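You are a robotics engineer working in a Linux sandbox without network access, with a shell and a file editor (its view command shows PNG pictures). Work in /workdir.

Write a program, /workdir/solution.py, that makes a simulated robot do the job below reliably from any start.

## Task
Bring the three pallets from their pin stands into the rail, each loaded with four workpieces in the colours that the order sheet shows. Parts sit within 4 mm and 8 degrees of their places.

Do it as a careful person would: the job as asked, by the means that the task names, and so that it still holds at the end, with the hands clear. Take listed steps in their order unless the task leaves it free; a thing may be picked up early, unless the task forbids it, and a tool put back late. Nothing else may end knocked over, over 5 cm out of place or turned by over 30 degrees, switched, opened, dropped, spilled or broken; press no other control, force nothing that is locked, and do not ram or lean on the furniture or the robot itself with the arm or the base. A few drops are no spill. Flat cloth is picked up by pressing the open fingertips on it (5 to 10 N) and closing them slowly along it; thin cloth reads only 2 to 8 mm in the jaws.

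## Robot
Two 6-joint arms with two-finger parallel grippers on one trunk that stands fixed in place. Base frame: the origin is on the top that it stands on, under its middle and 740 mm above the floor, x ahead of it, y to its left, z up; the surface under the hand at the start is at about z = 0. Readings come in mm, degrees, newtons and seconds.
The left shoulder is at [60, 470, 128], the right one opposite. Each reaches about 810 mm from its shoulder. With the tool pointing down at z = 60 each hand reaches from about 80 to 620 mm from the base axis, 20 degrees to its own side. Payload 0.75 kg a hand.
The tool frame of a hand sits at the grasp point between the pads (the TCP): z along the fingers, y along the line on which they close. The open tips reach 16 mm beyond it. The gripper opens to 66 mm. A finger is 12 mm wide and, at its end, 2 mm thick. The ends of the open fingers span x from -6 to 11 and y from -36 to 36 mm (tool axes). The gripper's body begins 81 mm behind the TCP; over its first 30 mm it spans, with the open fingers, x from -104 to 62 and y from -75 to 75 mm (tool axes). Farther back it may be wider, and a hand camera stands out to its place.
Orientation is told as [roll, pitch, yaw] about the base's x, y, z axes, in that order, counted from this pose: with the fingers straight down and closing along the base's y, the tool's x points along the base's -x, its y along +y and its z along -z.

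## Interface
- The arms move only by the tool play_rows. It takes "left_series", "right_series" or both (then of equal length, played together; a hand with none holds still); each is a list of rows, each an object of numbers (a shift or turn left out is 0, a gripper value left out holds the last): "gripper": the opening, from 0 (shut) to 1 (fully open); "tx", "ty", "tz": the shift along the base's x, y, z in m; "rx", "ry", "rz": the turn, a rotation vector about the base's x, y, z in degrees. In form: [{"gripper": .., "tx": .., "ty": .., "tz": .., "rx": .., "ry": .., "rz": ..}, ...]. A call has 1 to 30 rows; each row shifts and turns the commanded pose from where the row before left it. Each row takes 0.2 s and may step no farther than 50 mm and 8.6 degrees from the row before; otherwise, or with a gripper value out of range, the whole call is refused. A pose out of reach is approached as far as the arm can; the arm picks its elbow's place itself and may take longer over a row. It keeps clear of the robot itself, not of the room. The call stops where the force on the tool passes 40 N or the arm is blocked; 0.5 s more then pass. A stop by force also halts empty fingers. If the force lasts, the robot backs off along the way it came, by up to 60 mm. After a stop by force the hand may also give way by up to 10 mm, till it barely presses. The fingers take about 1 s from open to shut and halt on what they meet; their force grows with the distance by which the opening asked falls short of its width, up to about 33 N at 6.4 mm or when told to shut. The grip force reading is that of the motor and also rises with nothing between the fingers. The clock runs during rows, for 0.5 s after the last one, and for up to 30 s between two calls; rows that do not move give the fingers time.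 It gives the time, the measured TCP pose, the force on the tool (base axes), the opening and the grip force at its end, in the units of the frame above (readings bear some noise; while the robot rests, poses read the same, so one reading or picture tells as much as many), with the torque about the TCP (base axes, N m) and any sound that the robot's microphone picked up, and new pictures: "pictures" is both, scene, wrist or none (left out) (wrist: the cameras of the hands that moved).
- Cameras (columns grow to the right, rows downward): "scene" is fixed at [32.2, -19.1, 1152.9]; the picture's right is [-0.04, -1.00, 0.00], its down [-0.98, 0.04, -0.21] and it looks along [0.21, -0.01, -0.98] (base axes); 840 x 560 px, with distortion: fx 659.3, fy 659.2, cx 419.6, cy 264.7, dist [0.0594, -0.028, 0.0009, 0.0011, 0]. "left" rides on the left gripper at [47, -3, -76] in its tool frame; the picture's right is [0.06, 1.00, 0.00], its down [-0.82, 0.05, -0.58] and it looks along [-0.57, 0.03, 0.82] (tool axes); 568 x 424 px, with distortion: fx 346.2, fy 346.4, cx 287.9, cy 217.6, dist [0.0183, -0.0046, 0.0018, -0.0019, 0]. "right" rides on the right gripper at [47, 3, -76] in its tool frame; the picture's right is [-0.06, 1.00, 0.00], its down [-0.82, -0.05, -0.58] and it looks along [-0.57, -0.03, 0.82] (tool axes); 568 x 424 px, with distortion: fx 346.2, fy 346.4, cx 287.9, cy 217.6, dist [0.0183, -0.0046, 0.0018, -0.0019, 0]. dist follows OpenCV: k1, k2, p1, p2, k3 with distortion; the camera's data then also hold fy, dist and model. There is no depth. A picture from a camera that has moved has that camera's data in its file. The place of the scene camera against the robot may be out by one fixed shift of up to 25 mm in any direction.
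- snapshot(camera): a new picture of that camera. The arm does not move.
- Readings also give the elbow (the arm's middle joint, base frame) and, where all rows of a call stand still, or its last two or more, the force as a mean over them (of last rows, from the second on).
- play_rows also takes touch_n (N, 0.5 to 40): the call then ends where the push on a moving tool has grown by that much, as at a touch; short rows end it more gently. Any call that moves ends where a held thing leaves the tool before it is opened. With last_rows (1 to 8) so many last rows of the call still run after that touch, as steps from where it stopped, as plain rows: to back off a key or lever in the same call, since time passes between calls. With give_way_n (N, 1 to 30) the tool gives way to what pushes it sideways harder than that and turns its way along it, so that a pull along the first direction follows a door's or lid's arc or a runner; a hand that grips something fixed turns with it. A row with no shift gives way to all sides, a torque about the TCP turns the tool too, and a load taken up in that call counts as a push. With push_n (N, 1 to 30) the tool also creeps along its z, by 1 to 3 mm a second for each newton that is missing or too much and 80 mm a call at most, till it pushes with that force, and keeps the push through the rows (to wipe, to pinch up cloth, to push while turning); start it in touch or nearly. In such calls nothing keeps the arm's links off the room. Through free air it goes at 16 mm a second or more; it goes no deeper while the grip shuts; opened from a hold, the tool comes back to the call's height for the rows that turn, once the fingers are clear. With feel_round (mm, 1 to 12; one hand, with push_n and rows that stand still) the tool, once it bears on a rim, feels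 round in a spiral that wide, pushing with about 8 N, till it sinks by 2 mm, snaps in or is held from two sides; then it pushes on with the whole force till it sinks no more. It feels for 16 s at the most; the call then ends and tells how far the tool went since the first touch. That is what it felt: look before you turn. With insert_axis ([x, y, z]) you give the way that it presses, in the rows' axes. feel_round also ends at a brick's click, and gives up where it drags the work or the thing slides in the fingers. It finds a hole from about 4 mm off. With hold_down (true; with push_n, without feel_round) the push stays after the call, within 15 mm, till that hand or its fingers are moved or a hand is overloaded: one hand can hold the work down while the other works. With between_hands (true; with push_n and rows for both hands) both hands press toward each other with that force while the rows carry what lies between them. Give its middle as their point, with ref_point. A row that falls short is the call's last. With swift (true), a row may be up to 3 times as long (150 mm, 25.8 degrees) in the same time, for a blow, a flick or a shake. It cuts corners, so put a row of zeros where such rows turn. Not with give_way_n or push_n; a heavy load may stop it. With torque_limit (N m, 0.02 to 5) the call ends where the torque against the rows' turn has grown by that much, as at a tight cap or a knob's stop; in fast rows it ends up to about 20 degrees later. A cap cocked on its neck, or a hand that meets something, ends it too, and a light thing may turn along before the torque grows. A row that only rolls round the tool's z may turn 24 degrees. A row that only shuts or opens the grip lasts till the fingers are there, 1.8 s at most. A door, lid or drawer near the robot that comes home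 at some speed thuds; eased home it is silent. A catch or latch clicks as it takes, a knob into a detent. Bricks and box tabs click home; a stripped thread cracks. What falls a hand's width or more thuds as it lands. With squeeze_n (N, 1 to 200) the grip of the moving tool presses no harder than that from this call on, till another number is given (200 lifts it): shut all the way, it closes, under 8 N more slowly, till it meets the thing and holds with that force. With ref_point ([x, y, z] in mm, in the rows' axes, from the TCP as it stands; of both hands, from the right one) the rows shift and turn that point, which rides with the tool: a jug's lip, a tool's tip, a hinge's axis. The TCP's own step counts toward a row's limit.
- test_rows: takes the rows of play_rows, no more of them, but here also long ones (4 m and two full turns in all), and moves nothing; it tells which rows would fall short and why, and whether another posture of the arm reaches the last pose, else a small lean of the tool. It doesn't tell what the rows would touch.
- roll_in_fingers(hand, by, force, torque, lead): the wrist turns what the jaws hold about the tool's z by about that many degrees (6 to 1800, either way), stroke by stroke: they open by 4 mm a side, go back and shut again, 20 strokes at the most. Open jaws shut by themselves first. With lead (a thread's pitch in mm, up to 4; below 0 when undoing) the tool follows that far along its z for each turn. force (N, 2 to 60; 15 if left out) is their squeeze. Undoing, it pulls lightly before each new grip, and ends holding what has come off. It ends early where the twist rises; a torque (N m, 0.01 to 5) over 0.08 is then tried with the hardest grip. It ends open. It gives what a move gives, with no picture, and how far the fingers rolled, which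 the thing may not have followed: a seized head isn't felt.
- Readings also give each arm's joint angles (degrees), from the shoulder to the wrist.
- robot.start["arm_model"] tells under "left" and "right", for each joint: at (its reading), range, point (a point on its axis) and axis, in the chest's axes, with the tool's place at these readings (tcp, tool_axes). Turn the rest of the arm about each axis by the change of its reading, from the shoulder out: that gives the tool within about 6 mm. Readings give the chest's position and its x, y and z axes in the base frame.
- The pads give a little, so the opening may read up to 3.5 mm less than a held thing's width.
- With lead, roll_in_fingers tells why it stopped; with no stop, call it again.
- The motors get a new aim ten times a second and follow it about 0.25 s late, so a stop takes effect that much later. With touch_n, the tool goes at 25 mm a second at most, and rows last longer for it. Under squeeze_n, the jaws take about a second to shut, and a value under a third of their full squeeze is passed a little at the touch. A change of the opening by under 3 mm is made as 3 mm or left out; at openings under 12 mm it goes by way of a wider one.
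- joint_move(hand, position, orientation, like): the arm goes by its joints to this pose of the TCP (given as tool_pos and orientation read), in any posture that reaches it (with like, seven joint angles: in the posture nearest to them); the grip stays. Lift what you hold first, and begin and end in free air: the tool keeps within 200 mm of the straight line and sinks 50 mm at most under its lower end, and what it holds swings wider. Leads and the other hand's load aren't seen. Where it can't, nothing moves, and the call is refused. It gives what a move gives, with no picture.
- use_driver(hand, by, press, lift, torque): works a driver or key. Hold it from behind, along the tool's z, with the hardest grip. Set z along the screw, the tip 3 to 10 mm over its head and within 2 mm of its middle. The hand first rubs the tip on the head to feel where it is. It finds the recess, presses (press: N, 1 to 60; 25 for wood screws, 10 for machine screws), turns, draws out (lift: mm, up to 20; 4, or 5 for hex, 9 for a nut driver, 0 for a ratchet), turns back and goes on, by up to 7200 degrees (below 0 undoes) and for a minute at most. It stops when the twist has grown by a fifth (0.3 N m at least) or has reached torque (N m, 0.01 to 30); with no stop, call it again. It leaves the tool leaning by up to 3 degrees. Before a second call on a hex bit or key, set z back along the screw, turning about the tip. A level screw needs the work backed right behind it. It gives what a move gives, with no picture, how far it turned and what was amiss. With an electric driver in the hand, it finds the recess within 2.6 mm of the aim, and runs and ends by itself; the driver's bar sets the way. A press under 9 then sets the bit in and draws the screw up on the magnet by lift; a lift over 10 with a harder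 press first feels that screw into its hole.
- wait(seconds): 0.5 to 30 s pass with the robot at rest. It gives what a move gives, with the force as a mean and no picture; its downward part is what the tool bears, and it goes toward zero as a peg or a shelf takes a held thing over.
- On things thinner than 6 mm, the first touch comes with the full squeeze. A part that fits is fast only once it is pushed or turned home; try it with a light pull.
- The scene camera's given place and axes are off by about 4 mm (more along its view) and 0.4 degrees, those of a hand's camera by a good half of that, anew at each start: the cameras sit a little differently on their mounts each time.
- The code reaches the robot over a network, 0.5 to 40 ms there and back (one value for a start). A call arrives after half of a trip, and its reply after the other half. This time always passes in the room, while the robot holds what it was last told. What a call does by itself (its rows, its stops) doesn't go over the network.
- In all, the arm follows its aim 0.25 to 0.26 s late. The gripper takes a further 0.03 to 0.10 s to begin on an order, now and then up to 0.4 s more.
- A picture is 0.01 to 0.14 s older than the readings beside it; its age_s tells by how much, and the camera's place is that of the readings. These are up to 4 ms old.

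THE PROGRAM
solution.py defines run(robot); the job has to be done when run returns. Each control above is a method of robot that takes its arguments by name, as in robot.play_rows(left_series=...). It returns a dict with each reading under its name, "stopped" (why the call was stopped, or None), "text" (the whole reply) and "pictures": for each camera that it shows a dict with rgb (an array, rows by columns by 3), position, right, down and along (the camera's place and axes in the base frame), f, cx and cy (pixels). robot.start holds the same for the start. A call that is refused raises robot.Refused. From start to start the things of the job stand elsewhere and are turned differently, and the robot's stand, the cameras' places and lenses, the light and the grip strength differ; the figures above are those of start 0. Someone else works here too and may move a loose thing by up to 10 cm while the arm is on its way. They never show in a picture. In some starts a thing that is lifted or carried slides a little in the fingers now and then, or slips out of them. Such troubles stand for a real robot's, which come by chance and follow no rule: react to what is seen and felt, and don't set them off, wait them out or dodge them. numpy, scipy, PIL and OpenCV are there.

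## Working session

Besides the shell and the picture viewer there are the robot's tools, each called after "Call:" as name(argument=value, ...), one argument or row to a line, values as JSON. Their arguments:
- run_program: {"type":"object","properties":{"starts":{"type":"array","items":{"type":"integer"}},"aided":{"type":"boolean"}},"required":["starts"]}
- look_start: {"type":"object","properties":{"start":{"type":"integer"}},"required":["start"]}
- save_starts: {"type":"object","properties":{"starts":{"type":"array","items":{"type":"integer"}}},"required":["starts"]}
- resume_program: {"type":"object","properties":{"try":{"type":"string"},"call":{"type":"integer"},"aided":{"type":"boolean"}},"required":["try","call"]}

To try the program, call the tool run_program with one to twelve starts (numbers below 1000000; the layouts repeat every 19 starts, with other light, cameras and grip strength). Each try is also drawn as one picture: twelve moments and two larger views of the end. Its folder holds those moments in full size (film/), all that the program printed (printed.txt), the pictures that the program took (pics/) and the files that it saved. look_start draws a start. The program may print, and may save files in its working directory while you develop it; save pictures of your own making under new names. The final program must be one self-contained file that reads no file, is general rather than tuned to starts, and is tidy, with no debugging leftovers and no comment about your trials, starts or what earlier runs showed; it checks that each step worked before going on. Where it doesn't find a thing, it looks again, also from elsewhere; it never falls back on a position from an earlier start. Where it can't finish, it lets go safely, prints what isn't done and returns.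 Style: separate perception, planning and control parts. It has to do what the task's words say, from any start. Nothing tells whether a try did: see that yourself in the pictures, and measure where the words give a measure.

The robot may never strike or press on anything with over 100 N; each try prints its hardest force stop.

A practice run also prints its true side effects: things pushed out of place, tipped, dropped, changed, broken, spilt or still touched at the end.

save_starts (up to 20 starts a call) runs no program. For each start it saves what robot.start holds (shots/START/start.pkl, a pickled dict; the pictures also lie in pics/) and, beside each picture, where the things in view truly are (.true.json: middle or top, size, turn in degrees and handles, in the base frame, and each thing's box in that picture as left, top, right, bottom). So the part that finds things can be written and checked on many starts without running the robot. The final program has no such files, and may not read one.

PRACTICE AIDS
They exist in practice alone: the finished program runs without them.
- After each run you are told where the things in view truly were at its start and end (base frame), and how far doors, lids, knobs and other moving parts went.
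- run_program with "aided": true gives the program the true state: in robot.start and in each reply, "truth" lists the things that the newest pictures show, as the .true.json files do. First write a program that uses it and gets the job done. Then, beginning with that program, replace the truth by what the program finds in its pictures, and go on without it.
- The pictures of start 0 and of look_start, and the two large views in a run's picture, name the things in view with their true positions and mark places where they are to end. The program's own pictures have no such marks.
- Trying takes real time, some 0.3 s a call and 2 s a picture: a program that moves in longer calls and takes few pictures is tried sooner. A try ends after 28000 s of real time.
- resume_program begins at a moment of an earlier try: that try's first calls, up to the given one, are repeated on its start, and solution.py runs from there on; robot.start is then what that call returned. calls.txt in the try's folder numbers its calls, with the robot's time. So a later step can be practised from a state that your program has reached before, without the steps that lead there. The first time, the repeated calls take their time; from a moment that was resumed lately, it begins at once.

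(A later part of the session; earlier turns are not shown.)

```bash
cd /workdir; cat src/h_arm.py
```

```text
# =============================================================================
# Control: moving, gripping and looking with one arm
# =============================================================================

FULL_OPENING = 66.0
SWIFT, STEADY, GENTLE = 36.0, 14.0, 4.0     # strides, in mm a row
STILL = {"tx": 0.0}


def as_row(step):
    return dict(zip(("tx", "ty", "tz", "rx", "ry", "rz"), np.r_[step[:3] / 1000, step[3:]].tolist()))


class Arm:
    """One arm, commanded and read in the world frame."""

    DEAD_ZONE = 0.04        # a joint is not turned round for less

    def __init__(self, robot, hand):
        self.robot, self.hand = robot, hand
        self.chain = Chain(robot.start, hand)
        self.calibration = Calibration(self.chain, camera_mount(hand))
        self.slot_phase = None      # set once the arm has found its place among the slots
        self.bumps = []             # poses at which it ran into something
        self._read(robot.start)
        self._lose_aim()

    @property
    def pose(self):
        return self.calibration.tool(self.q)

    @property
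    def shoulder(self):
        return self.chain.points[1] + self.calibration.state[9:12]

    def reaches(self, pose, slack=0):
        """Whether the tool gets there with elbow and wrist well bent, the forearm little twisted and no joint near its end."""
        q = self.calibration.joints(pose, self.chain.home)
        return (q is not None and self.chain.allows(q, 6)
                and min(q[2] - 27, 160 - q[2], 70 - abs(q[3]), q[4] - 25) > -slack)

    def bumps_near(self, pose):
        steps = [bump.step_to(pose) for bump in self.bumps]
        return sum(apart(step, 0 * Z) < 80 and norm(step[3:]) < 35 for step in steps)

    def keeps_off_itself(self, pose):
        """Whether the robot lets the tool come down to a pose near the arm's own base, with some way to spare."""
        if apart(pose.p, self.shoulder) > 240:
            return True
        outward = unit((pose.p - self.shoulder) * [1, 1, 0])
        way = [downward(self.shoulder + [330, 0, 80]), pose.shifted(140 * outward + 90 * Z),
               pose.shifted(60 * Z - 8 * outward), pose.shifted(-8 * outward)]
        commands = [self.calibration.joints(pose, self.chain.home) for pose in way]
        if any(q is None for q in commands):
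            return False
        rows = [as_row(step) for step in self._steps([self.command, *commands])]
        return "fall short" not in self.robot.test_rows(**{self.hand + "_series": rows})["text"]

    def within_reach(self, pose):
        """The pose, drawn toward the shoulder as far as is needed to reach it."""
        inward = unit((self.shoulder - pose.p) * [1, 1, 0])
        for distance in range(0, 120, 4):
            if self.reaches(pose.shifted(inward * distance)):
                return pose.shifted(inward * distance)
        raise Trouble(f"the {self.hand} hand cannot reach that place")

    def move(self, *goals, stride=SWIFT, opening=None, free=True):
        """Go in straight lines through the goals; gives the shift that is left to the last.

        Each joint is led by its friction.  What is left after a move that
        ends free of any touch corrects that lead.
        """
        poses = [pose for start, goal in zip((self.pose, *goals), goals) for pose in straight(start, goal, stride)]
        first, q, way, commands = self.q, self.q, self.way, []
        for pose in poses:
            aim = self.calibration.joints(pose, q)
            if aim is None or not self.chain.allows(aim, 2):
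                raise Trouble(f"the {self.hand} hand cannot follow that way")
            turning = ((aim - q) * way > 0) | (np.abs(aim - q) > self.DEAD_ZONE)
            q, way = np.where(turning, aim, q), np.where(turning, np.sign(aim - q), way)
            commands.append(q + self.friction.lead(way))
        rows = self._rows([self.command, *commands]) + [STILL]
        if opening is not None:
            rows[0]["gripper"] = opening / FULL_OPENING
        self.command, self.way = commands[-1], way
        self._play(rows)
        left = self.pose.step_to(goals[-1])
        self.friction.forget(0.03 + 0.012 * np.abs(self.q - first).max())
        if self.adrift:
            self.command, self.adrift = self.q + self.friction.lead(way), False
        elif free and (norm(left[:3]) > 30 or norm(left[3:]) > 9):
            self.bumps.append(self.pose)
            self._lose_aim()
            raise Trouble(f"the {self.hand} hand is held up")
        elif free:
            self.friction.learn(way, self.command - self.q)
        return left[:3]

    def swing_to(self, heading):
        """Turn the whole arm, as it is, until its first joint reads so much."""
        turns = np.linspace(0, heading - self.q[0], 6)[1:]
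        if abs(turns[-1]) > 5:
            self.move(*[swung(self.shoulder, degrees) @ self.pose for degrees in turns], free=False)

    def untangle(self, goal):
        """Rise as far as the arm goes, then go by its joints to a pose with the fingers down, in the usual posture."""
        with suppress(Trouble):
            self._play([as_row(np.r_[Z * max(0, goal.p[2] - self.pose.p[2]) / 20, 0, 0, 0])] * 20)
        self._read(self.robot.joint_move(hand=self.hand, position=goal.p.tolist(), orientation=[0, 0, 0],
                                         like=self.robot.start[self.hand + "_joint angles"]))
        self._lose_aim()

    def settle(self, goal, tolerance, tries=3):
        """Creep to a pose until the tool is within a tolerance of it sideways."""
        for _ in range(tries):
            left = goal.p - self.pose.p
            if norm(left[:2]) < tolerance and abs(left[2]) < 2:
                return
            self.move(goal, stride=GENTLE)

    def creep(self, goal, way):
        """Go on along a way where something may be met; gives how far short of the goal the tool stays.

        A tool that lags only a little is pressed on, which tells friction from an obstacle.
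        """
        short = self.move(goal, stride=GENTLE * 1.5, free=False) @ way
        if 2 < short < 6:
            self.move(goal.shifted(way * min(short, 4)), stride=GENTLE, free=False)
        return (goal.p - self.pose.p) @ way

    def set_opening(self, opening):
        self._play([{"gripper": opening / FULL_OPENING}, STILL, STILL])
        self.friction.forget(0.15)

    def picture(self):
        """What the hand's camera shows, at the pose where it is reckoned to be."""
        reply = self._play([STILL], pictures="wrist")
        return View(reply["pictures"][self.hand]).at(self.calibration.camera(self.q))

    def look(self):
        """A picture without the fingers; the slots in it refine the calibration."""
        view = self.picture()
        mask_fingers(view, self.calibration.mount, self.gap)
        if self.slot_phase is not None:
            found = fit_slots(view, self.slot_phase, self.calibration.camera_doubt(self.q))
            if found:
                self.calibration.learn(self.q, *found)
        return view.at(self.calibration.camera(self.q))

    def _steps(self, commands):
        poses = [self.chain.pose(q) for q in commands]
        return [start.step_to(end) for start, end in zip(poses, poses[1:])]

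    def _rows(self, commands):
        rows = []
        for step in self._steps(commands):
            count = int(max(norm(step[:3]) / 49, norm(step[3:]) / 8.4)) + 1
            rows += [as_row(step / count) for _ in range(count)]
        return rows

    def _play(self, rows, **options):
        for i in range(0, len(rows), 30):
            reply = self.robot.play_rows(**{self.hand + "_series": rows[i:i + 30]}, **options)
            self._read(reply)
            if reply["stopped"] or "out of reach" in reply["text"]:
                if "left the tool" not in reply["text"]:
                    self.bumps.append(self.pose)
                self._lose_aim()
                raise Trouble(reply["stopped"] or f"the {self.hand} hand fell short")
        return reply

    def _lose_aim(self):
        """All that is known of the robot's aim is that it is about where the tool is; the next move tells more."""
        self.friction = Friction()
        self.command, self.way, self.adrift = self.q, np.zeros(6), True

    def _read(self, reply):
        self.q = read_joints(self.chain, reply, self.hand)
        self.gap, self.clock = reply[self.hand + "_finger_gap"], reply["t"]
```

```bash
cd /workdir; cat src/m_plan.py
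```

```text
# =============================================================================
# Planning: room for the gripper
# =============================================================================

CARRY_HEIGHT = 74.0                 # passes over the handles in the rail
ROOM, WAY_ROOM = 6.0, 14.0          # wanted round the gripper at rest, and on its way


@dataclass(frozen=True)
class Handling:
    """How a kind of thing is taken and put down; heights are along its own axis."""
    shape: object
    bottom: float
    held_at: float
    approach: float         # how far above its grasp the fingers are still clear of it
    width: float            # the gap that the jaws read round it
    opening: float          # for coming to it
    release: float          # the opening for letting it go
    mouth: float            # how far above its place it first meets the guides
    viewpoint: tuple        # where it is looked at from, in the frame of its grasp


PIECE = Handling(piece_outline, -PIECE_HEIGHT / 2, 8, 21, 38.8, 54, 46, 11.3, (0, 0, -50))
PALLET = Handling(pallet_outline, 0, 35, 35, 15.1, 34, 26, 23, (45, 0, -72))


def handling(thing):
    return PALLET if thing.is_pallet else PIECE


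class Solid:
    """A box about a pose, with its upright edges rounded."""

    def __init__(self, pose, half, rounding=0.0):
        self.local, self.half, self.rounding = pose.inverse(), np.array(half, float), rounding

    def distance(self, points):
        def outside(excess):
            return norm(np.maximum(excess, 0)) + np.minimum(excess.max(-1), 0)

        excess = np.abs(self.local @ points) - self.half
        return outside(np.c_[outside(excess[:, :2] + self.rounding) - self.rounding, excess[:, 2]])


def column(foot, radius, height):
    return Solid(foot @ Pose(Z * height / 2), [radius, radius, height / 2], radius)


def solids_of(thing):
    if not thing.is_pallet:
        return [column(thing.pose @ Pose(Z * PIECE.bottom), PIECE_RADIUS, PIECE_HEIGHT)]
    return [Solid(thing.pose @ Pose(Z * POCKET_RIM / 2), [PALLET_HALF, PALLET_HALF, POCKET_RIM / 2], 25),
            column(thing.pose, HANDLE_RADIUS, HANDLE_TOP)]


def fixture_solids(rail, sheet, arms):
    """The bench, the wall, the window, the camera's mast, the sheet, the arms' bases, the stands and the rail."""
    solids = [Solid(Pose(corner + 2000 * outward), [2000] * 3)
              for corner, outward in ((0, -Z), (rail + ROOM_CORNER, X), (rail + ROOM_CORNER, Y))]
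    solids += [column(Pose(0 * Z), 24, 1000), column(Pose(0 * Z), 55, 30),
               Solid(sheet @ Pose([SHEET_LENGTH / 2, 0, -80]), [SHEET_LENGTH / 2, SHEET_WIDTH / 2, 80])]
    solids += [column(Pose(arm.shoulder).raised(0), 80, 195) for arm in arms]
    for bay in BAYS:
        middle = bay_pose(rail, bay).raised(0)
        solids.append(column(stand_pose(rail, bay).raised(0), PIN_OFFSET + PIN_RADIUS, PIN_TOP))
        for side in (-1, 1):
            solids += [Solid(middle.shifted(X * side * 56.5), [1.5, 68, WALL_TOP]),
                       Solid(middle.shifted(X * side * 58), [2.5, 18, 26]),
                       Solid(middle.shifted(Y * side * BAY_PITCH / 2), [WALL_INNER, 5, 14])]
    return solids


def gripper_points(opening):
    """Points on the fingers, the camera, the gripper's body and the wrist, in the tool frame."""
    sections = [(16.5, (-2, 3.5, 9), 3), (8, (-3, 10), 7), (0, (-5, 12), 10), (-15, (-7, 15), 18),
                (-35, (-10, 18), 26), (-60, (-14, 22), 36)]     # z, the xs across, thickness
    fingers = [[x, side * (opening / 2 + y), z] for z, xs, thickness in sections
               for x in xs for y in (0, thickness) for side in (-1, 1)]
    return np.concatenate([fingers, grid([32, 62], [-22, 0, 22], [-62]), grid([-45, 45], [-45, 45], [-190, -240]),
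                           grid(np.linspace(-104, 62, 7), np.linspace(-75, 75, 7), [-81, -130])])


def load_points(thing, grip):
    """Points on a held pallet's underside, or on both ends of a held piece, in the tool frame."""
    radius, end = 63 if thing.is_pallet else PIECE_RADIUS, Z * handling(thing).bottom
    return grip @ joined([circle(end, radius, 20), circle(end, radius / 2, 20), circle(-end, radius, 20)]).points


def clearance(points, poses, solids):
    cloud = np.concatenate([pose @ points for pose in poses])
    return min(solid.distance(cloud).min() for solid in solids)


def lifted(pose, points, height=CARRY_HEIGHT):
    """The pose, raised as far as is needed for all the points to be at or above a height."""
    return pose.shifted(Z * max(0.0, height - (pose @ points)[:, 2].min()))


def route(arm, goal, points, solids):
    """Poses for going up, across and down to a goal, by the lowest and straightest way that has room."""
    ways = []
    for height in CARRY_HEIGHT + np.array([0, 10, 25, 55, 90]):
        up, over = lifted(arm.pose, points, height), lifted(goal, points, height)
        least = min(0, clearance(points, [up], solids) - 1)
        near, far = sorted((up, over), key=lambda pose: pose.p[0])
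        halfway = up.moved(up.step_to(over) / 2)
        inward = [Pose([near.p[0], far.p[1], halfway.p[2]], halfway.R)]
        outward = [pose.shifted(X * max(0, 230 - pose.p[0])) for pose in (up, over)]
        for detour, between in enumerate(([], inward, outward)):
            way = [up, *between, over]
            poses = [pose for start, end in zip(way, way[1:]) for pose in straight(start, end, 25)]
            room = clearance(points, poses, solids)
            if room >= least and all(arm.reaches(pose, 8) for pose in way + poses[::3]):
                if room >= WAY_ROOM:
                    return way + [goal]
                ways.append((room - 0.01 * height - detour, way))
    if not ways:
        raise Trouble(f"there is no clear way for the {arm.hand} hand")
    return max(ways, key=lambda one: one[0])[1] + [goal]


def best_pose(arm, options, points, solids, rise, least=0.0):
    """Of (penalty, pose) options, the one that weighs room best against its penalty.

    It has to leave the least room, and the arm has to reach it and to be able to rise from it by so much.
    """
    best, merit = None, -np.inf
    options = [(penalty + 15 * arm.bumps_near(pose), pose) for penalty, pose in options]
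    for penalty, pose in sorted(options, key=lambda option: option[0]):
        if ROOM - penalty <= merit:
            break
        room = min(clearance(points, [pose], solids), ROOM)
        if (room > least and room - penalty > merit and arm.reaches(pose)
                and arm.reaches(pose.shifted(Z * rise), 5) and arm.keeps_off_itself(pose)):
            best, merit = pose, room - penalty
    if best is None:
        raise Trouble(f"there is no room for the {arm.hand} hand")
    return best


def plan_grasp(arm, thing, yaw, solids):
    """Tool pose for taking a thing: at about this yaw, deep and from its top, as far as there is room.

    A toppled piece whose flanks cannot be got at is taken across its edges.
    """
    rule, options = handling(thing), []
    top = thing.pose.axis if thing.pose.slant > 5 else Z * np.sign(thing.pose.axis[2])
    for up in (end for end in (top, -top) if end[2] > -0.3):
        for roll, lean, higher in grid(yaw + np.arange(-180, 180, 15), span(88, 8), [0, 7 if thing.is_pallet else 3]):
            R = turn_onto(Z, up) @ downward(Z, roll).R @ turn(Y * lean)
            pose = Pose(thing.pose.p + up * (rule.held_at + higher) - R @ PAD, R)
            if abs(pose.yaw) < 85 and pose.tilt > 130:
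                options.append((0.04 * abs(pose.yaw - yaw) + 0.2 * angle(-pose.axis, top) + 0.1 * pose.slant + higher, pose))
    points = np.concatenate([gripper_points(rule.opening), gripper_points(FULL_OPENING) + rule.viewpoint])
    rise = max(rule.approach + 12, CARRY_HEIGHT + 10 - thing.pose.p[2] - rule.bottom)
    if thing.is_toppled:
        with suppress(Trouble):
            return best_pose(arm, options, points, solids, rise, least=2.5)
        options += [(higher, downward(thing.pose.p + Z * higher, roll) @ Pose(-PAD))
                    for roll, higher in grid(span(75, 15), [0, 2, 4])]
    return best_pose(arm, options, points, solids, rise)


def plan_side_look(arm, piece, solids):
    """Tool pose from which the camera has a free view of a piece's flank, as square on as can be."""
    middle = np.array([-5.0, 0, 55])
    sight = arm.calibration.mount.p - middle
    options = []
    for yaw, lean in grid(span(75, 15), span(48, 8)):
        R = downward(Z, yaw).R @ turn(Y * lean)
        options.append((0.02 * abs(yaw) + 0.03 * abs(lean) + 0.2 * abs(angle(R @ sight, piece.pose.axis) - 90),
                        Pose(piece.pose.p - R @ middle, R)))
    ray = middle + np.outer(np.arange(24, 100, 6), unit(sight))
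    return best_pose(arm, options, np.concatenate([gripper_points(FULL_OPENING), ray]), solids, 40)


def plan_set_down(arm, thing, grip, spots, solids):
    """Tool pose that lays a held thing on one of these (penalty, point) spots, as near to upright as it will lie."""
    options = []
    for yaw, swing in grid(span(75, 15), np.arange(0, 57, 8)):
        held = downward(0 * Z, yaw) @ grip
        held = held.moved(np.r_[0, 0, 0, unit(np.cross(held.axis, Z)) * min(swing, held.tilt)])
        if abs(wrap(held.tilt, 90)) < 20:
            height = 0 if thing.is_pallet else resting_height(held)
            options += [(penalty + 0.02 * abs(yaw) + 0.03 * swing + 0.15 * held.tilt,
                         Pose(point + Z * height, held.R) @ grip.inverse()) for penalty, point in spots]
    return best_pose(arm, options, gripper_points(handling(thing).opening), solids, CARRY_HEIGHT + 10)


def settled(piece_pose):
    """How a piece comes to lie on the bench when it is let go in this pose."""
    axis = unit(piece_pose.axis * (Z if piece_pose.slant < 53 else X + Y))
    pose = Pose(piece_pose.p, turn_onto(piece_pose.axis, axis) @ piece_pose.R)
    return pose.raised(resting_height(pose))


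def plan_release(arm, thing, grip, target, yaw, solids):
    """Tool pose that stands a held thing at a target, at about this yaw; a little above it if the fingers need that."""
    rule = handling(thing)
    if thing.is_pallet:
        poses = [target @ upright([0, 0, 0], quarter) @ grip.inverse() for quarter in (0, 90, 180, 270)]
    else:
        turns = [downward(Z, yaw + extra).R for extra in span(90, 15)]
        turns = [turn_onto(R @ grip.axis, Z) @ R for R in turns]
        poses = [Pose(target.p - R @ grip.p, R) for R in turns]
    options = [(0.1 * abs(pose.yaw - yaw) + 1.2 * higher, pose.shifted(Z * higher))
               for pose in poses if abs(pose.yaw) < 100 for higher in (0, 2, 4, 6)]
    return best_pose(arm, options, gripper_points(rule.release), solids, CARRY_HEIGHT - target.p[2] - rule.bottom)


def plan_looks(arm, spot, solids):
    """Tool poses from which the camera sees a spot on the bench past the fingertips, from up to three sides."""
    poses = []
    for yaws in ((-50, -70, -30), (0, -15, 15), (50, 70, 30)):
        options = [(0.05 * (abs(yaw - yaws[0]) + abs(back - 75)),
                    upright(spot * [1, 1, 0], yaw) @ downward([-back, 0, 155]))
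                   for yaw, back in grid(yaws, [-15, 15, 45, 75, 105, 135])]
        with suppress(Trouble):
            poses.append(best_pose(arm, options, gripper_points(FULL_OPENING), solids, 0))
    return poses


def plan_swing(arm, eye):
    """How far to swing a resting arm back about its base, so that it hides little of the bench from an eye."""
    rays = unit(grid(np.arange(160, 540, 30), span(480, 30), [30]) - eye)
    tool, _, joints = arm.chain.forward(arm.q)
    links = np.linspace(joints[1:], [*joints[2:], tool.p], 10).reshape(-1, 3)

    def cost(degrees):
        sights = swung(arm.shoulder, degrees) @ links - eye
        return np.mean(norm(np.cross(sights[:, None], rays)).min(0) < 60) + 0.0003 * abs(degrees)

    return min(range(0, -131, -10), key=cost)


# =============================================================================
# Planning: what goes where, and by which hand
# =============================================================================

class Place(NamedTuple):
    bay: int
    corner: tuple = None    # a pocket; None stands for the bay itself

    def __str__(self):
        bay = f"the {('left', 'middle', 'right')[self.bay]} bay"
        if self.corner is None:
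            return bay
        return f"the {'back' if self.corner[0] > 0 else 'front'} {'left' if self.corner[1] > 0 else 'right'} pocket of {bay}"

    @property
    def yaw(self):
        """The tool's yaw at which the fingers have most room here."""
        return 45.0 * self.corner[0] * self.corner[1] if self.corner else 0.0


class Bench:
    """What is known to be where, and what is still to do."""

    REACH, EASY_REACH, HANDOVER = 590.0, 480.0, 5000.0

    def __init__(self, rail, sheet, arms):
        self.rail, self.sheet, self.arms = rail, sheet, arms
        self.wanted = {Place(bay): "pallet" for bay in BAYS}
        self.things, self.bare = [], None
        self.done = {}              # place: the thing that was seen, from close by, to sit in it
        self.rechecked = set()      # places that the scene camera has had checked again
        self.setbacks = Counter()   # by place
        self.vanished = []          # things that dropped out of the scene camera's sight, the latest first
        self.phantoms = []          # things that a close look did not bear out

    def refresh(self, view):
        """Take stock from a picture of the scene camera; what is in place is only checked again where that disagrees."""
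        self.sheet, self.bare = find_sheet(view) or self.sheet, bare_bench(view)
        before, self.things = self.things, list(self.done.values())
        self.note_seen(find_pallets(view, self.sheet, self.rail))
        pallets = [thing for thing in self.things if thing.is_pallet]
        self.note_seen(find_pieces(view, self.sheet, pallets))
        pocketed = find_pocketed(view, self.rail, pallets)
        self.note_seen([piece for piece in pocketed if piece.kind in self.lacking()])
        for piece in self.loose():
            piece.sure = piece.is_pallet or not before or any(
                old.sure and not old.is_toppled and old.kind == piece.kind and apart(old.pose.p, piece.pose.p) < 8
                for old in before)
        for place, thing in list(self.done.items()):
            shown = (handle_blueness(view, thing.pose) > 0.5 if thing.is_pallet
                     else thing.among([piece for piece in pocketed if piece.kind == thing.kind]))
            if not shown and place not in self.rechecked:
                self.rechecked.add(place)
                del self.done[place]
        vanished = [thing for thing in before if not thing.among(self.things)]
        self.vanished = vanished + [thing for thing in self.vanished if not thing.among(vanished + self.things)]

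    def note_seen(self, things):
        self.things += [thing for thing in things if not thing.among(self.things + self.phantoms)]

    def doubt(self, thing):
        """Note that a close look did not find a thing, so that the scene camera is not trusted there."""
        self.phantoms.append(Thing(thing.kind, thing.pose))
        self.done = {place: other for place, other in self.done.items() if other is not thing}

    def note_found(self, thing):
        """Add a thing that was found from close by; what seemed to be under a pallet cannot be relied on."""
        if thing.is_pallet:
            self.things = [other for other in self.things if other not in self.pieces_on(thing)]
        self.things.append(thing)

    def lacking(self):
        """The kinds of which fewer things are known than are wanted."""
        return list((Counter(self.wanted.values()) - Counter(thing.kind for thing in self.things)).elements())

    def search_spots(self, kind, widely):
        """Where to look for a thing: where one was last or ought to be, and then all over the bench from there outward."""
        spots = [thing.pose.p for thing in self.vanished if thing.kind == kind][:3]
        if kind == "pallet":
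            spots += [stand_pose(self.rail, bay).p for bay in BAYS
                      if not Thing(kind, stand_pose(self.rail, bay)).among(self.things + self.vanished)]
        start = spots[0] if spots else self.rail
        everywhere = sorted(grid([130, 300, 470], span(510, 170), [0]), key=lambda spot: apart(spot, start))
        return spots + (everywhere if widely else [])

    def nearest_arm(self, point):
        return min(self.arms, key=lambda arm: apart(point, arm.shoulder))

    def pose_of(self, place):
        middle = bay_pose(self.rail, place.bay)
        if place.corner is None:
            return middle
        pallet = self.done.get(Place(place.bay))
        return seat(pallet.pose if pallet else middle, place.corner)

    def loose(self):
        return [thing for thing in self.things if thing not in self.done.values()]

    def open_places(self):
        return [place for place in self.wanted if place not in self.done]

    def pieces_on(self, pallet):
        return [thing for thing in self.things
                if pallet.is_pallet and not thing.is_pallet and apart(thing.pose.p, pallet.pose.p) < PALLET_HALF]

    def is_sunk(self, piece):
        return any(norm(piece.pose.p - self.pose_of(place).p) < 8 for place in self.wanted
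                   if place.corner and Place(place.bay) in self.done)

    def solids(self, but=()):
        return fixture_solids(self.rail, self.sheet, self.arms) + [
            solid for thing in self.things if thing not in but for solid in solids_of(thing)]

    def solids_round(self, thing):
        """All but a thing and what it carries."""
        return self.solids([thing, *self.pieces_on(thing)])

    def blockers(self, thing, place):
        """Loose things that would be under this one at a place."""
        def size(one):
            return PALLET_HALF + 4 if one.is_pallet else PIECE_RADIUS + 2

        return [other for other in self.loose() if other not in (thing, *self.pieces_on(thing))
                and apart(other.pose.p, self.pose_of(place).p) < size(thing) + size(other)]

    def strain(self, arm, point):
        distance = apart(point, arm.shoulder)
        return self.HANDOVER * (distance > self.REACH) + 3 * max(0, distance - self.EASY_REACH)

    def effort(self, arm, thing, place):
        start, end = thing.pose.p, self.pose_of(place).p
        return apart(start, end) + 2 * self.strain(arm, start) + self.strain(arm, end)

    def next_move(self, busy):
        """(arm, thing, place) for the next step, or None; a place of None means out of the way."""
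        places, things = self.open_places(), self.loose()
        costs = np.array([[min(self.effort(arm, thing, place) for arm in self.arms) if thing.kind == self.wanted[place]
                           else 1e6 for place in places] for thing in things]).reshape(len(things), len(places))
        moves = [(min(self.arms, key=lambda arm: self.effort(arm, things[i], places[j])), things[i], places[j])
                 for i, j in zip(*linear_sum_assignment(costs))
                 if costs[i, j] < 1e6 and (things[i].is_pallet or Place(places[j].bay) in self.done)]

        def rank(move):
            arm, thing, place = move
            in_rail = np.all(np.abs(thing.pose.p - self.rail)[:2] < [WALL_OUTER, 1.5 * BAY_PITCH])
            return (self.setbacks[place] // 3, not thing.is_pallet, bool(self.blockers(thing, place)), not in_rail,
                    arm is not busy, -abs(place.bay - 1), place)

        if not moves:
            return None
        arm, thing, place = min(moves, key=rank)
        for blocker in self.blockers(thing, place):
            return self.nearest_arm(blocker.pose.p), blocker, None
        return arm, thing, place if self.effort(arm, thing, place) < self.HANDOVER else None

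    def free_spots(self, thing, arms):
        """(penalty, point) for some spots on the bare bench: roomy, near a thing, off the mast and handy for these arms."""
        points, room = self.bare
        need = 75 if thing.is_pallet else 42
        room = np.min([room + 12] + [solid.distance(points + Z * 10) for solid in self.solids([thing])[1:]], 0)
        usable = (room > need) & (points[:, 0] > 110) & np.all(np.abs(points - self.rail)[:, :2] < [280, 520], 1)
        if not usable.any():
            raise Trouble("there is no free spot on the bench")
        points, room = points[usable], room[usable]
        penalties = 0.01 * apart(points, thing.pose.p) + 0.05 * np.maximum([need + 40 - room, 200 - norm(points)], 0).sum(0)
        for arm in arms:
            distance = apart(points, arm.shoulder)
            penalties += (0.02 * np.maximum(np.abs(distance - 370) - 80, 0)
                          + 10 * (distance > self.REACH - 40) + 100 * (distance < 200))
        return [(penalties[i], points[i]) for i in peaks(1000 - penalties, points, 50, 8)]
```

```bash
cd /workdir; cat src/p_job.py
```

```text
# =============================================================================
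# The job
# =============================================================================

REST = {"left": downward([300, 500, 300]), "right": downward([300, -590, 260])}


class Job:
    MOST_PASSES, MOST_BUMPS, MOST_SECONDS = 40, 6, 2000

    def __init__(self, robot):
        self.robot = robot
        self.arms = [Arm(robot, hand) for hand in ("left", "right")]
        self.busy = None            # the arm that is out over the bench
        self.load = None            # what it holds, and that thing's pose in the tool frame
        self.bench = self.scene = self.slot_phase = None
        self.sightings = {}         # bay: the arm that measured it, and the pose that it found
        self.sweeps_left = 2        # searches of the whole bench that may still come to nothing

    def run(self):
        for _ in range(self.MOST_PASSES):
            try:
                if self.work():
                    break
            except (Trouble, self.robot.Refused) as trouble:
                print("Taking a fresh look:", trouble)
            if not self.may_go_on():
                break
        self.finish()

    def may_go_on(self):
        return (self.sweeps_left > 0 and sum(len(arm.bumps) for arm in self.arms) < self.MOST_BUMPS
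                and max(arm.clock for arm in self.arms) < self.MOST_SECONDS)

    def work(self):
        """One pass over what is left of the job; tells whether all is done."""
        self.clear_away()
        self.survey()
        self.read_sheet()
        self.find_what_lacks()
        while self.may_go_on() and (move := self.bench.next_move(self.busy)):
            self.bring(*move)
        if self.bench.open_places():
            return False
        for bay, (arm, _) in self.sightings.items():
            self.bring(arm, self.bench.done[Place(bay)], Place(bay))
        self.survey()
        return not self.bench.open_places()

    def clear_away(self):
        """Empty the working hand and draw it back; by its joints if straight ways keep failing."""
        for attempt in range(3):
            if attempt == 2:
                self.busy.untangle(REST[self.busy.hand])
            with suppress(Trouble):
                if self.still_held(self.busy):
                    self.set_aside(self.busy)
                self.use(None)
                return
        raise Trouble(f"the {self.busy.hand} hand cannot be cleared away")

    def finish(self):
        with suppress(Trouble, self.robot.Refused):
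            self.clear_away()
        with suppress(Trouble, self.robot.Refused):
            if self.still_held(self.busy):
                self.let_down(self.busy)
                self.clear_away()
        if self.busy:
            print(f"Not done: the {self.busy.hand} hand is not drawn back.")
        if self.bench is None:
            print("Not done: the rail and the order sheet were not found, so nothing was moved.")
        elif self.bench.open_places():
            for place in self.bench.open_places():
                print(f"Not done: {self.bench.wanted[place]} in {place}.")
        else:
            print("All three pallets are in the rail, loaded as the sheet shows.")

    # --- Taking stock

    def survey(self):
        self.use(None)
        if self.bench is None:
            for arm in self.arms:
                arm.move(arm.pose.raised(max(arm.pose.p[2], 200)), REST[arm.hand], opening=FULL_OPENING)
        view = self.scene_picture()
        if self.bench is None:
            self.lay_out(view)
        self.bench.refresh(view.at(self.scene))

    def scene_picture(self):
        """What the scene camera shows while the arms are swung out of its way."""
        eye = np.array(self.robot.start["pictures"]["scene"]["position"], float)
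        headings = {arm: arm.q[0] for arm in self.arms}
        try:
            for arm, heading in headings.items():
                arm.swing_to(heading + plan_swing(arm, eye))
            return View(self.robot.snapshot(camera="scene")["pictures"]["scene"])
        finally:
            for arm, heading in headings.items():
                arm.swing_to(heading)

    def lay_out(self, view):
        """Find what stays put: the bench's slots, the rail and the order sheet."""
        aligned = align_scene(view)
        if aligned is None:
            raise Trouble("the bench is not in sight")
        self.scene, self.slot_phase = aligned
        view = view.at(self.scene)
        rail, sheet = find_rail(view, self.slot_phase), find_sheet(view)
        if rail is None or sheet is None:
            raise Trouble("the rail or the order sheet is not in sight")
        self.bench = Bench(rail, sheet, self.arms)
        self.note_order(view, sheet)

    def note_order(self, view, sheet):
        self.bench.wanted.update({Place(*pocket): colour for pocket, colour in read_order(view, sheet).items()})

    def read_sheet(self):
        """Read with a hand's camera what the scene camera could not make out."""
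        for bay in BAYS:
            for aside in (0, 40, -40):
                if any(Place(bay, corner) not in self.bench.wanted for corner in CORNERS):
                    diagram = self.bench.sheet @ disc_middle(bay, (0, 0))
                    arm = self.use(self.bench.nearest_arm(diagram))
                    self.travel(arm, arm.within_reach(
                        downward(diagram + [-150, aside, 130]) @ Pose([0, 0, 0], turn(-Y * 35))))
                    view = arm.look()
                    fit = view.fit(sheet_outline, self.bench.sheet, [8, 8, 4, 1, 3, 3], (16, 8, 4, 2))
                    if fit.support > 0.5:
                        self.note_order(view, fit.pose)
        if len(self.bench.wanted) < len(BAYS) * (1 + len(CORNERS)):
            raise Trouble("the order sheet cannot be read")

    def find_what_lacks(self):
        """Look from close by for what the scene camera does not show; all over, once nothing else is left to do."""
        widely = self.bench.next_move(self.busy) is None and bool(self.bench.open_places())
        for kind in self.bench.lacking():
            if thing := self.search(kind, self.bench.search_spots(kind, widely)):
                self.bench.note_found(thing)
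        if widely and self.bench.next_move(self.busy) is None:
            self.bench.phantoms.clear()
            self.sweeps_left -= 1

    def search(self, kind, spots):
        """A thing of this kind that is not known yet, from pictures of one spot after another; or None."""
        for spot in takewhile(lambda _: self.may_go_on(), spots):
            arm, views = self.bench.nearest_arm(spot), []
            for pose in plan_looks(arm, spot, self.bench.solids()):
                with suppress(Trouble):
                    self.travel(self.use(arm), pose)
                    views.append(arm.look())
            if len(views) > 1 and (thing := find_stray(views, kind, spot, self.bench.things)):
                return thing
        return None

    def take_bearings(self, arm):
        """Teach an arm where it is: the slots tell all but which slot is which, and a bay tells that."""
        bays = sorted((bay_pose(self.bench.rail, bay).p for bay in BAYS), key=lambda p: apart(p, arm.shoulder))
        outward = Y * np.sign(arm.shoulder[1])
        arm.calibration.mount = measure_mount(View(self.robot.start["pictures"][arm.hand]), arm.hand,
                                              self.robot.start[arm.hand + "_finger_gap"]) or arm.calibration.mount
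        for bay, back, aside in ((bays[0], 55, 0), (bays[0], 80, 20), (bays[1], 45, 20), (bays[0], 30, -30)):
            self.travel(arm, arm.within_reach(downward(bay + [-back, 0, 185] + outward * aside)))
            view = arm.look()
            slots = fit_slots(view, self.slot_phase, arm.calibration.camera_doubt(arm.q))
            seen = find_bay(view.at(view.pose.moved(slots[0])), bay, 58) if slots else None
            if seen is not None:
                step = slots[0] + np.r_[round((bay - seen)[0] / SLOT_PITCH) * SLOT_PITCH, (bay - seen)[1], np.zeros(4)]
                if arm.calibration.learn(arm.q, step, slots[1] + np.diag([0, 1 / 3 ** 2, 0, 0, 0, 0])):
                    break
        else:
            raise Trouble(f"the {arm.hand} hand's camera does not find the rail")
        arm.slot_phase = self.slot_phase
        for aside, yaw in ((60, 45), (140, -45)):
            self.travel(arm, downward(bays[0] + [-30, 0, 160] + outward * aside, yaw))
            arm.look()

    def sight_bay(self, arm, bay):
        """Measure a bay along the rail with the arm that is to put a pallet into it."""
        middle = bay_pose(self.bench.rail, bay)
        for back, height in ((45, 150), (60, 175), (35, 165)):
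            self.travel(arm, arm.within_reach(downward(middle.p + [-back, 0, height])))
            view = arm.look()
            seen = find_bay(view, middle.p, 12)
            if seen is not None:
                arm.calibration.learn(arm.q, np.r_[0, (middle.p - seen)[1], np.zeros(4)], np.diag([0, 4, 0, 0, 0, 0]))
                middle.p[1] = (arm.calibration.camera(arm.q) @ (view.pose.inverse() @ seen))[1]
                break
        self.sightings[bay] = arm, middle

    # --- Getting about

    def use(self, arm):
        """Make this the arm that works, with the other one out of the way and out of the picture."""
        if self.busy not in (None, arm):
            self.travel(self.busy, REST[self.busy.hand])
        self.busy = arm
        if arm and arm.slot_phase is None:
            self.take_bearings(arm)
        return arm

    def travel(self, arm, goal):
        """Straight up out of whatever the hand is in, across, and down to a goal; an empty hand opens."""
        if self.load:
            points = np.concatenate([gripper_points(arm.gap), load_points(*self.load)])
            solids = self.bench.solids_round(self.load[0])
        else:
            points, solids = gripper_points(FULL_OPENING), self.bench.solids()
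        up, *onward = route(arm, goal, points, solids)
        if up.p[2] > arm.pose.p[2] + 1:
            arm.move(up, stride=STEADY)
            if arm.pose.p[2] < up.p[2] - 4:
                arm.move(up, stride=STEADY)
        arm.move(*onward, opening=None if self.load else FULL_OPENING)

    # --- Moving one thing

    def bring(self, arm, thing, place):
        """Get a thing into a place, or out of the way, and see from close by that it is there."""
        self.use(arm)
        self.bench.setbacks[place] += 1
        if place and thing.is_pallet and self.sightings.get(place.bay, [None])[0] is not arm:
            self.sight_bay(arm, place.bay)
        yaw = place.yaw if place else 0.0
        if not (thing.sure or self.bench.is_sunk(thing)):
            self.examine(arm, thing, yaw)
            self.find_top(arm, thing)
        for attempt in range(4):
            self.examine(arm, thing, yaw)
            miss = self.miss(thing, place)
            if miss < (1.9 if attempt < 2 else 2.7):
                self.bench.done[place] = thing
                del self.bench.setbacks[place]
                return
            self.bench.done.pop(place, None)
            self.pick(arm, thing, yaw)
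            if place is None or thing.is_toppled or self.load[1].tilt < 150:
                self.set_aside(arm, for_both=place is None and not thing.is_toppled)
                return
            if np.isfinite(miss):
                self.centre(arm, place)
            elif not self.put(arm, place):
                break
        if thing.is_pallet:
            del self.sightings[place.bay]
        raise Trouble(f"the {thing} does not go into {place}")

    def target_of(self, place):
        return self.bench.pose_of(place) if place.corner else self.sightings[place.bay][1]

    def miss(self, thing, place):
        """How far a thing that is down in its place is from the middle of it; infinite if it is not down."""
        if place is None:
            return np.inf
        offset = self.target_of(place).step_to(thing.pose)
        if norm(offset[:2]) > (7 if thing.is_pallet else 4) or abs(offset[2]) > 4.5 or thing.pose.tilt > 3:
            return np.inf
        if thing.is_pallet:
            return norm(offset[:2]) + abs(np.radians(offset[5])) * POCKET_OFFSET * 2 ** 0.5
        return 0.0

    def examine(self, arm, thing, yaw):
        """Bring a thing's pose up to date with the hand's camera."""
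        grasp = self.grasp_for(arm, thing, yaw)
        for shift in ([0, 0, 0], [15, 8, -25]):
            self.travel(arm, arm.within_reach(grasp @ Pose(np.add(handling(thing).viewpoint, shift))))
            view = arm.look()
            if thing.is_pallet:
                pose = locate_pallet(view, thing.pose, [piece.pose for piece in self.bench.pieces_on(thing)])
            else:
                pose = locate_piece(view, thing.pose, self.bench.is_sunk(thing))
                if pose and pose.slant < 5 and colour_of(view, pose) != thing.kind:
                    pose = None
            if pose:
                thing.pose = pose
                self.bench.phantoms = [phantom for phantom in self.bench.phantoms if not phantom.among([thing])]
                return
        self.bench.doubt(thing)
        raise Trouble(f"the {thing} is not where it was")

    def find_top(self, arm, piece):
        """Tell by its groove which way up a piece is that may have tumbled."""
        self.travel(arm, plan_side_look(arm, piece, self.bench.solids([piece])))
        view = arm.look()
        if is_top_down(view, locate_piece(view, piece.pose, False) or piece.pose):
            piece.pose = piece.pose.flipped()
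        piece.sure = True

    def grasp_for(self, arm, thing, yaw):
        return plan_grasp(arm, thing, thing.pose.yaw if thing.is_pallet else yaw, self.bench.solids([thing]))

    def pick(self, arm, thing, yaw):
        rule, grasp = handling(thing), self.grasp_for(arm, thing, yaw)
        above = grasp.shifted(-grasp.axis * rule.approach)
        if norm(arm.pose.step_to(grasp)[3:]) > 20:
            self.travel(arm, grasp @ Pose(rule.viewpoint))
        arm.move(above.shifted(-grasp.axis * 12), stride=STEADY, opening=rule.opening)
        arm.move(above, stride=GENTLE)
        arm.settle(above, 1.2)
        if arm.creep(grasp, grasp.axis) > 4:
            arm.move(above, stride=STEADY, free=False)
            raise Trouble(f"the fingers do not get down round the {thing}")
        arm.set_opening(0)
        if abs(arm.gap - rule.width) > (13 if thing.is_toppled else 2.5):
            arm.set_opening(rule.opening)
            raise Trouble(f"the fingers missed the {thing}")
        grip = arm.pose.inverse() @ thing.pose
        self.load = thing, grip.shifted(-Y * (grip @ (Z * rule.held_at))[1])

    def put(self, arm, place):
        """Carry the load to a place, measure both from above and lower it in; tells whether that worked."""
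        target, taken = self.target_of(place), self.load[1]
        for _ in range(3):
            view = self.hover(arm, target, place.yaw)
            if place.corner:
                if angle(self.load[1].axis, taken.axis) > 6:
                    break
                target = self.measure_pocket(view, place)
            if self.lower(arm, target, place.yaw):
                return True
        return False

    def set_aside(self, arm, for_both=False):
        """Lay the load on the bare bench, turned toward upright, where this hand or both can take it again."""
        thing, grip = self.load
        spots = self.bench.free_spots(thing, self.arms if for_both else [arm])
        tool = plan_set_down(arm, thing, grip, spots, self.bench.solids_round(thing))
        self.travel(arm, tool.shifted(Z * 45))
        arm.move(tool.shifted(Z * 20), stride=STEADY)
        arm.move(tool.shifted(Z * 10), stride=GENTLE, free=False)
        self.let_down(arm)

    def still_held(self, arm):
        """Whether there is a load in the fingers; a lost one is to be looked for under the hand first."""
        if self.load and arm.gap < handling(self.load[0]).width / 2:
            (thing, grip), self.load = self.load, None
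            self.bench.things.insert(0, Thing(thing.kind, Pose(arm.pose @ grip.p).raised(-handling(thing).bottom), False))
        return self.load is not None

    def hover(self, arm, target, yaw):
        """Hold the load over a target and see how it sits in the fingers; gives the picture."""
        thing, grip = self.load
        tool = lifted(self.release_for(arm, target, yaw), load_points(thing, grip))
        self.travel(arm, arm.within_reach(tool @ Pose(-X * (0 if thing.is_pallet else 15))))
        return self.measure_load(arm)

    def measure_load(self, arm):
        thing, grip = self.load
        view = arm.look()
        fit = held_thing(view.at(arm.pose.inverse() @ view.pose), handling(thing).shape, grip)
        if arm.gap < handling(thing).width / 2 or fit.support < 0.45:
            raise Trouble(f"the {thing} is not seen in the fingers")
        self.load = thing, fit.pose
        return view

    def measure_pocket(self, view, place):
        pallet = self.bench.done[Place(place.bay)]
        thing, grip = self.load
        pieces = [piece.pose for piece in self.bench.pieces_on(pallet) if piece is not thing] + [self.busy.pose @ grip]
        fit = settle_pallet(view, upright(pallet.pose.raised(RAIL_FLOOR).p, pallet.pose.yaw), 6, span(3, 3),
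                            [3, 3, 1, 0.3, 0.3, 2], pieces)
        if fit.support < 0.5:
            raise Trouble(f"{place} is not found, or not empty")
        pallet.pose = fit.pose
        return Pose(seat(fit.pose, place.corner).p)

    def release_for(self, arm, target, yaw):
        thing, grip = self.load
        return plan_release(arm, thing, grip, target, yaw, self.bench.solids_round(thing))

    def lower(self, arm, target, yaw):
        """Ease the load down to a target and let go; tells whether it got there unhindered."""
        tool, mouth = self.release_for(arm, target, yaw), handling(self.load[0]).mouth
        arm.move(tool.raised(arm.pose.p[2]), tool.shifted(Z * (mouth + 17)), stride=STEADY)
        for height in (10, 4.5):
            arm.move(tool.shifted(Z * (mouth + height)), stride=GENTLE)
        arm.settle(tool.shifted(Z * (mouth + 4)), 0.7)
        for height in np.linspace(mouth, 0.5, round(mouth / 5.5) + 1)[1:]:
            if arm.creep(tool.shifted(Z * height), -Z) > 3.2:
                return False
        if self.load[0].is_pallet:
            self.measure_load(arm)
            if (arm.pose @ self.load[1]).tilt > 4:
                return False
        self.release(arm, target)
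        return True

    def centre(self, arm, place):
        """Ease a pallet that is down in its bay into the middle of it."""
        target = self.target_of(place)
        tool = self.release_for(arm, target, 0.0).raised(arm.pose.p[2])
        arm.move(tool.shifted(Z * 3), stride=GENTLE)
        arm.settle(tool.shifted(Z * 2.5), 0.7)
        arm.move(tool, stride=GENTLE, free=False)
        self.release(arm, target)

    def release(self, arm, target):
        thing = self.load[0]
        arm.set_opening(handling(thing).release)
        thing.pose, self.load = target, None

    def let_down(self, arm):
        """Lower the load onto whatever is under it and let go."""
        thing, grip = self.load
        while (arm.pose @ load_points(thing, grip))[:, 2].min() > 1:
            if arm.creep(arm.pose.shifted(-Z * 5), -Z) > 3:
                break
        thing.sure = not thing.is_toppled and thing.sure
        arm.set_opening(handling(thing).opening)
        thing.pose, self.load = squared(arm.pose @ grip) if thing.is_pallet else settled(arm.pose @ grip), None


def run(robot):
    Job(robot).run()
```

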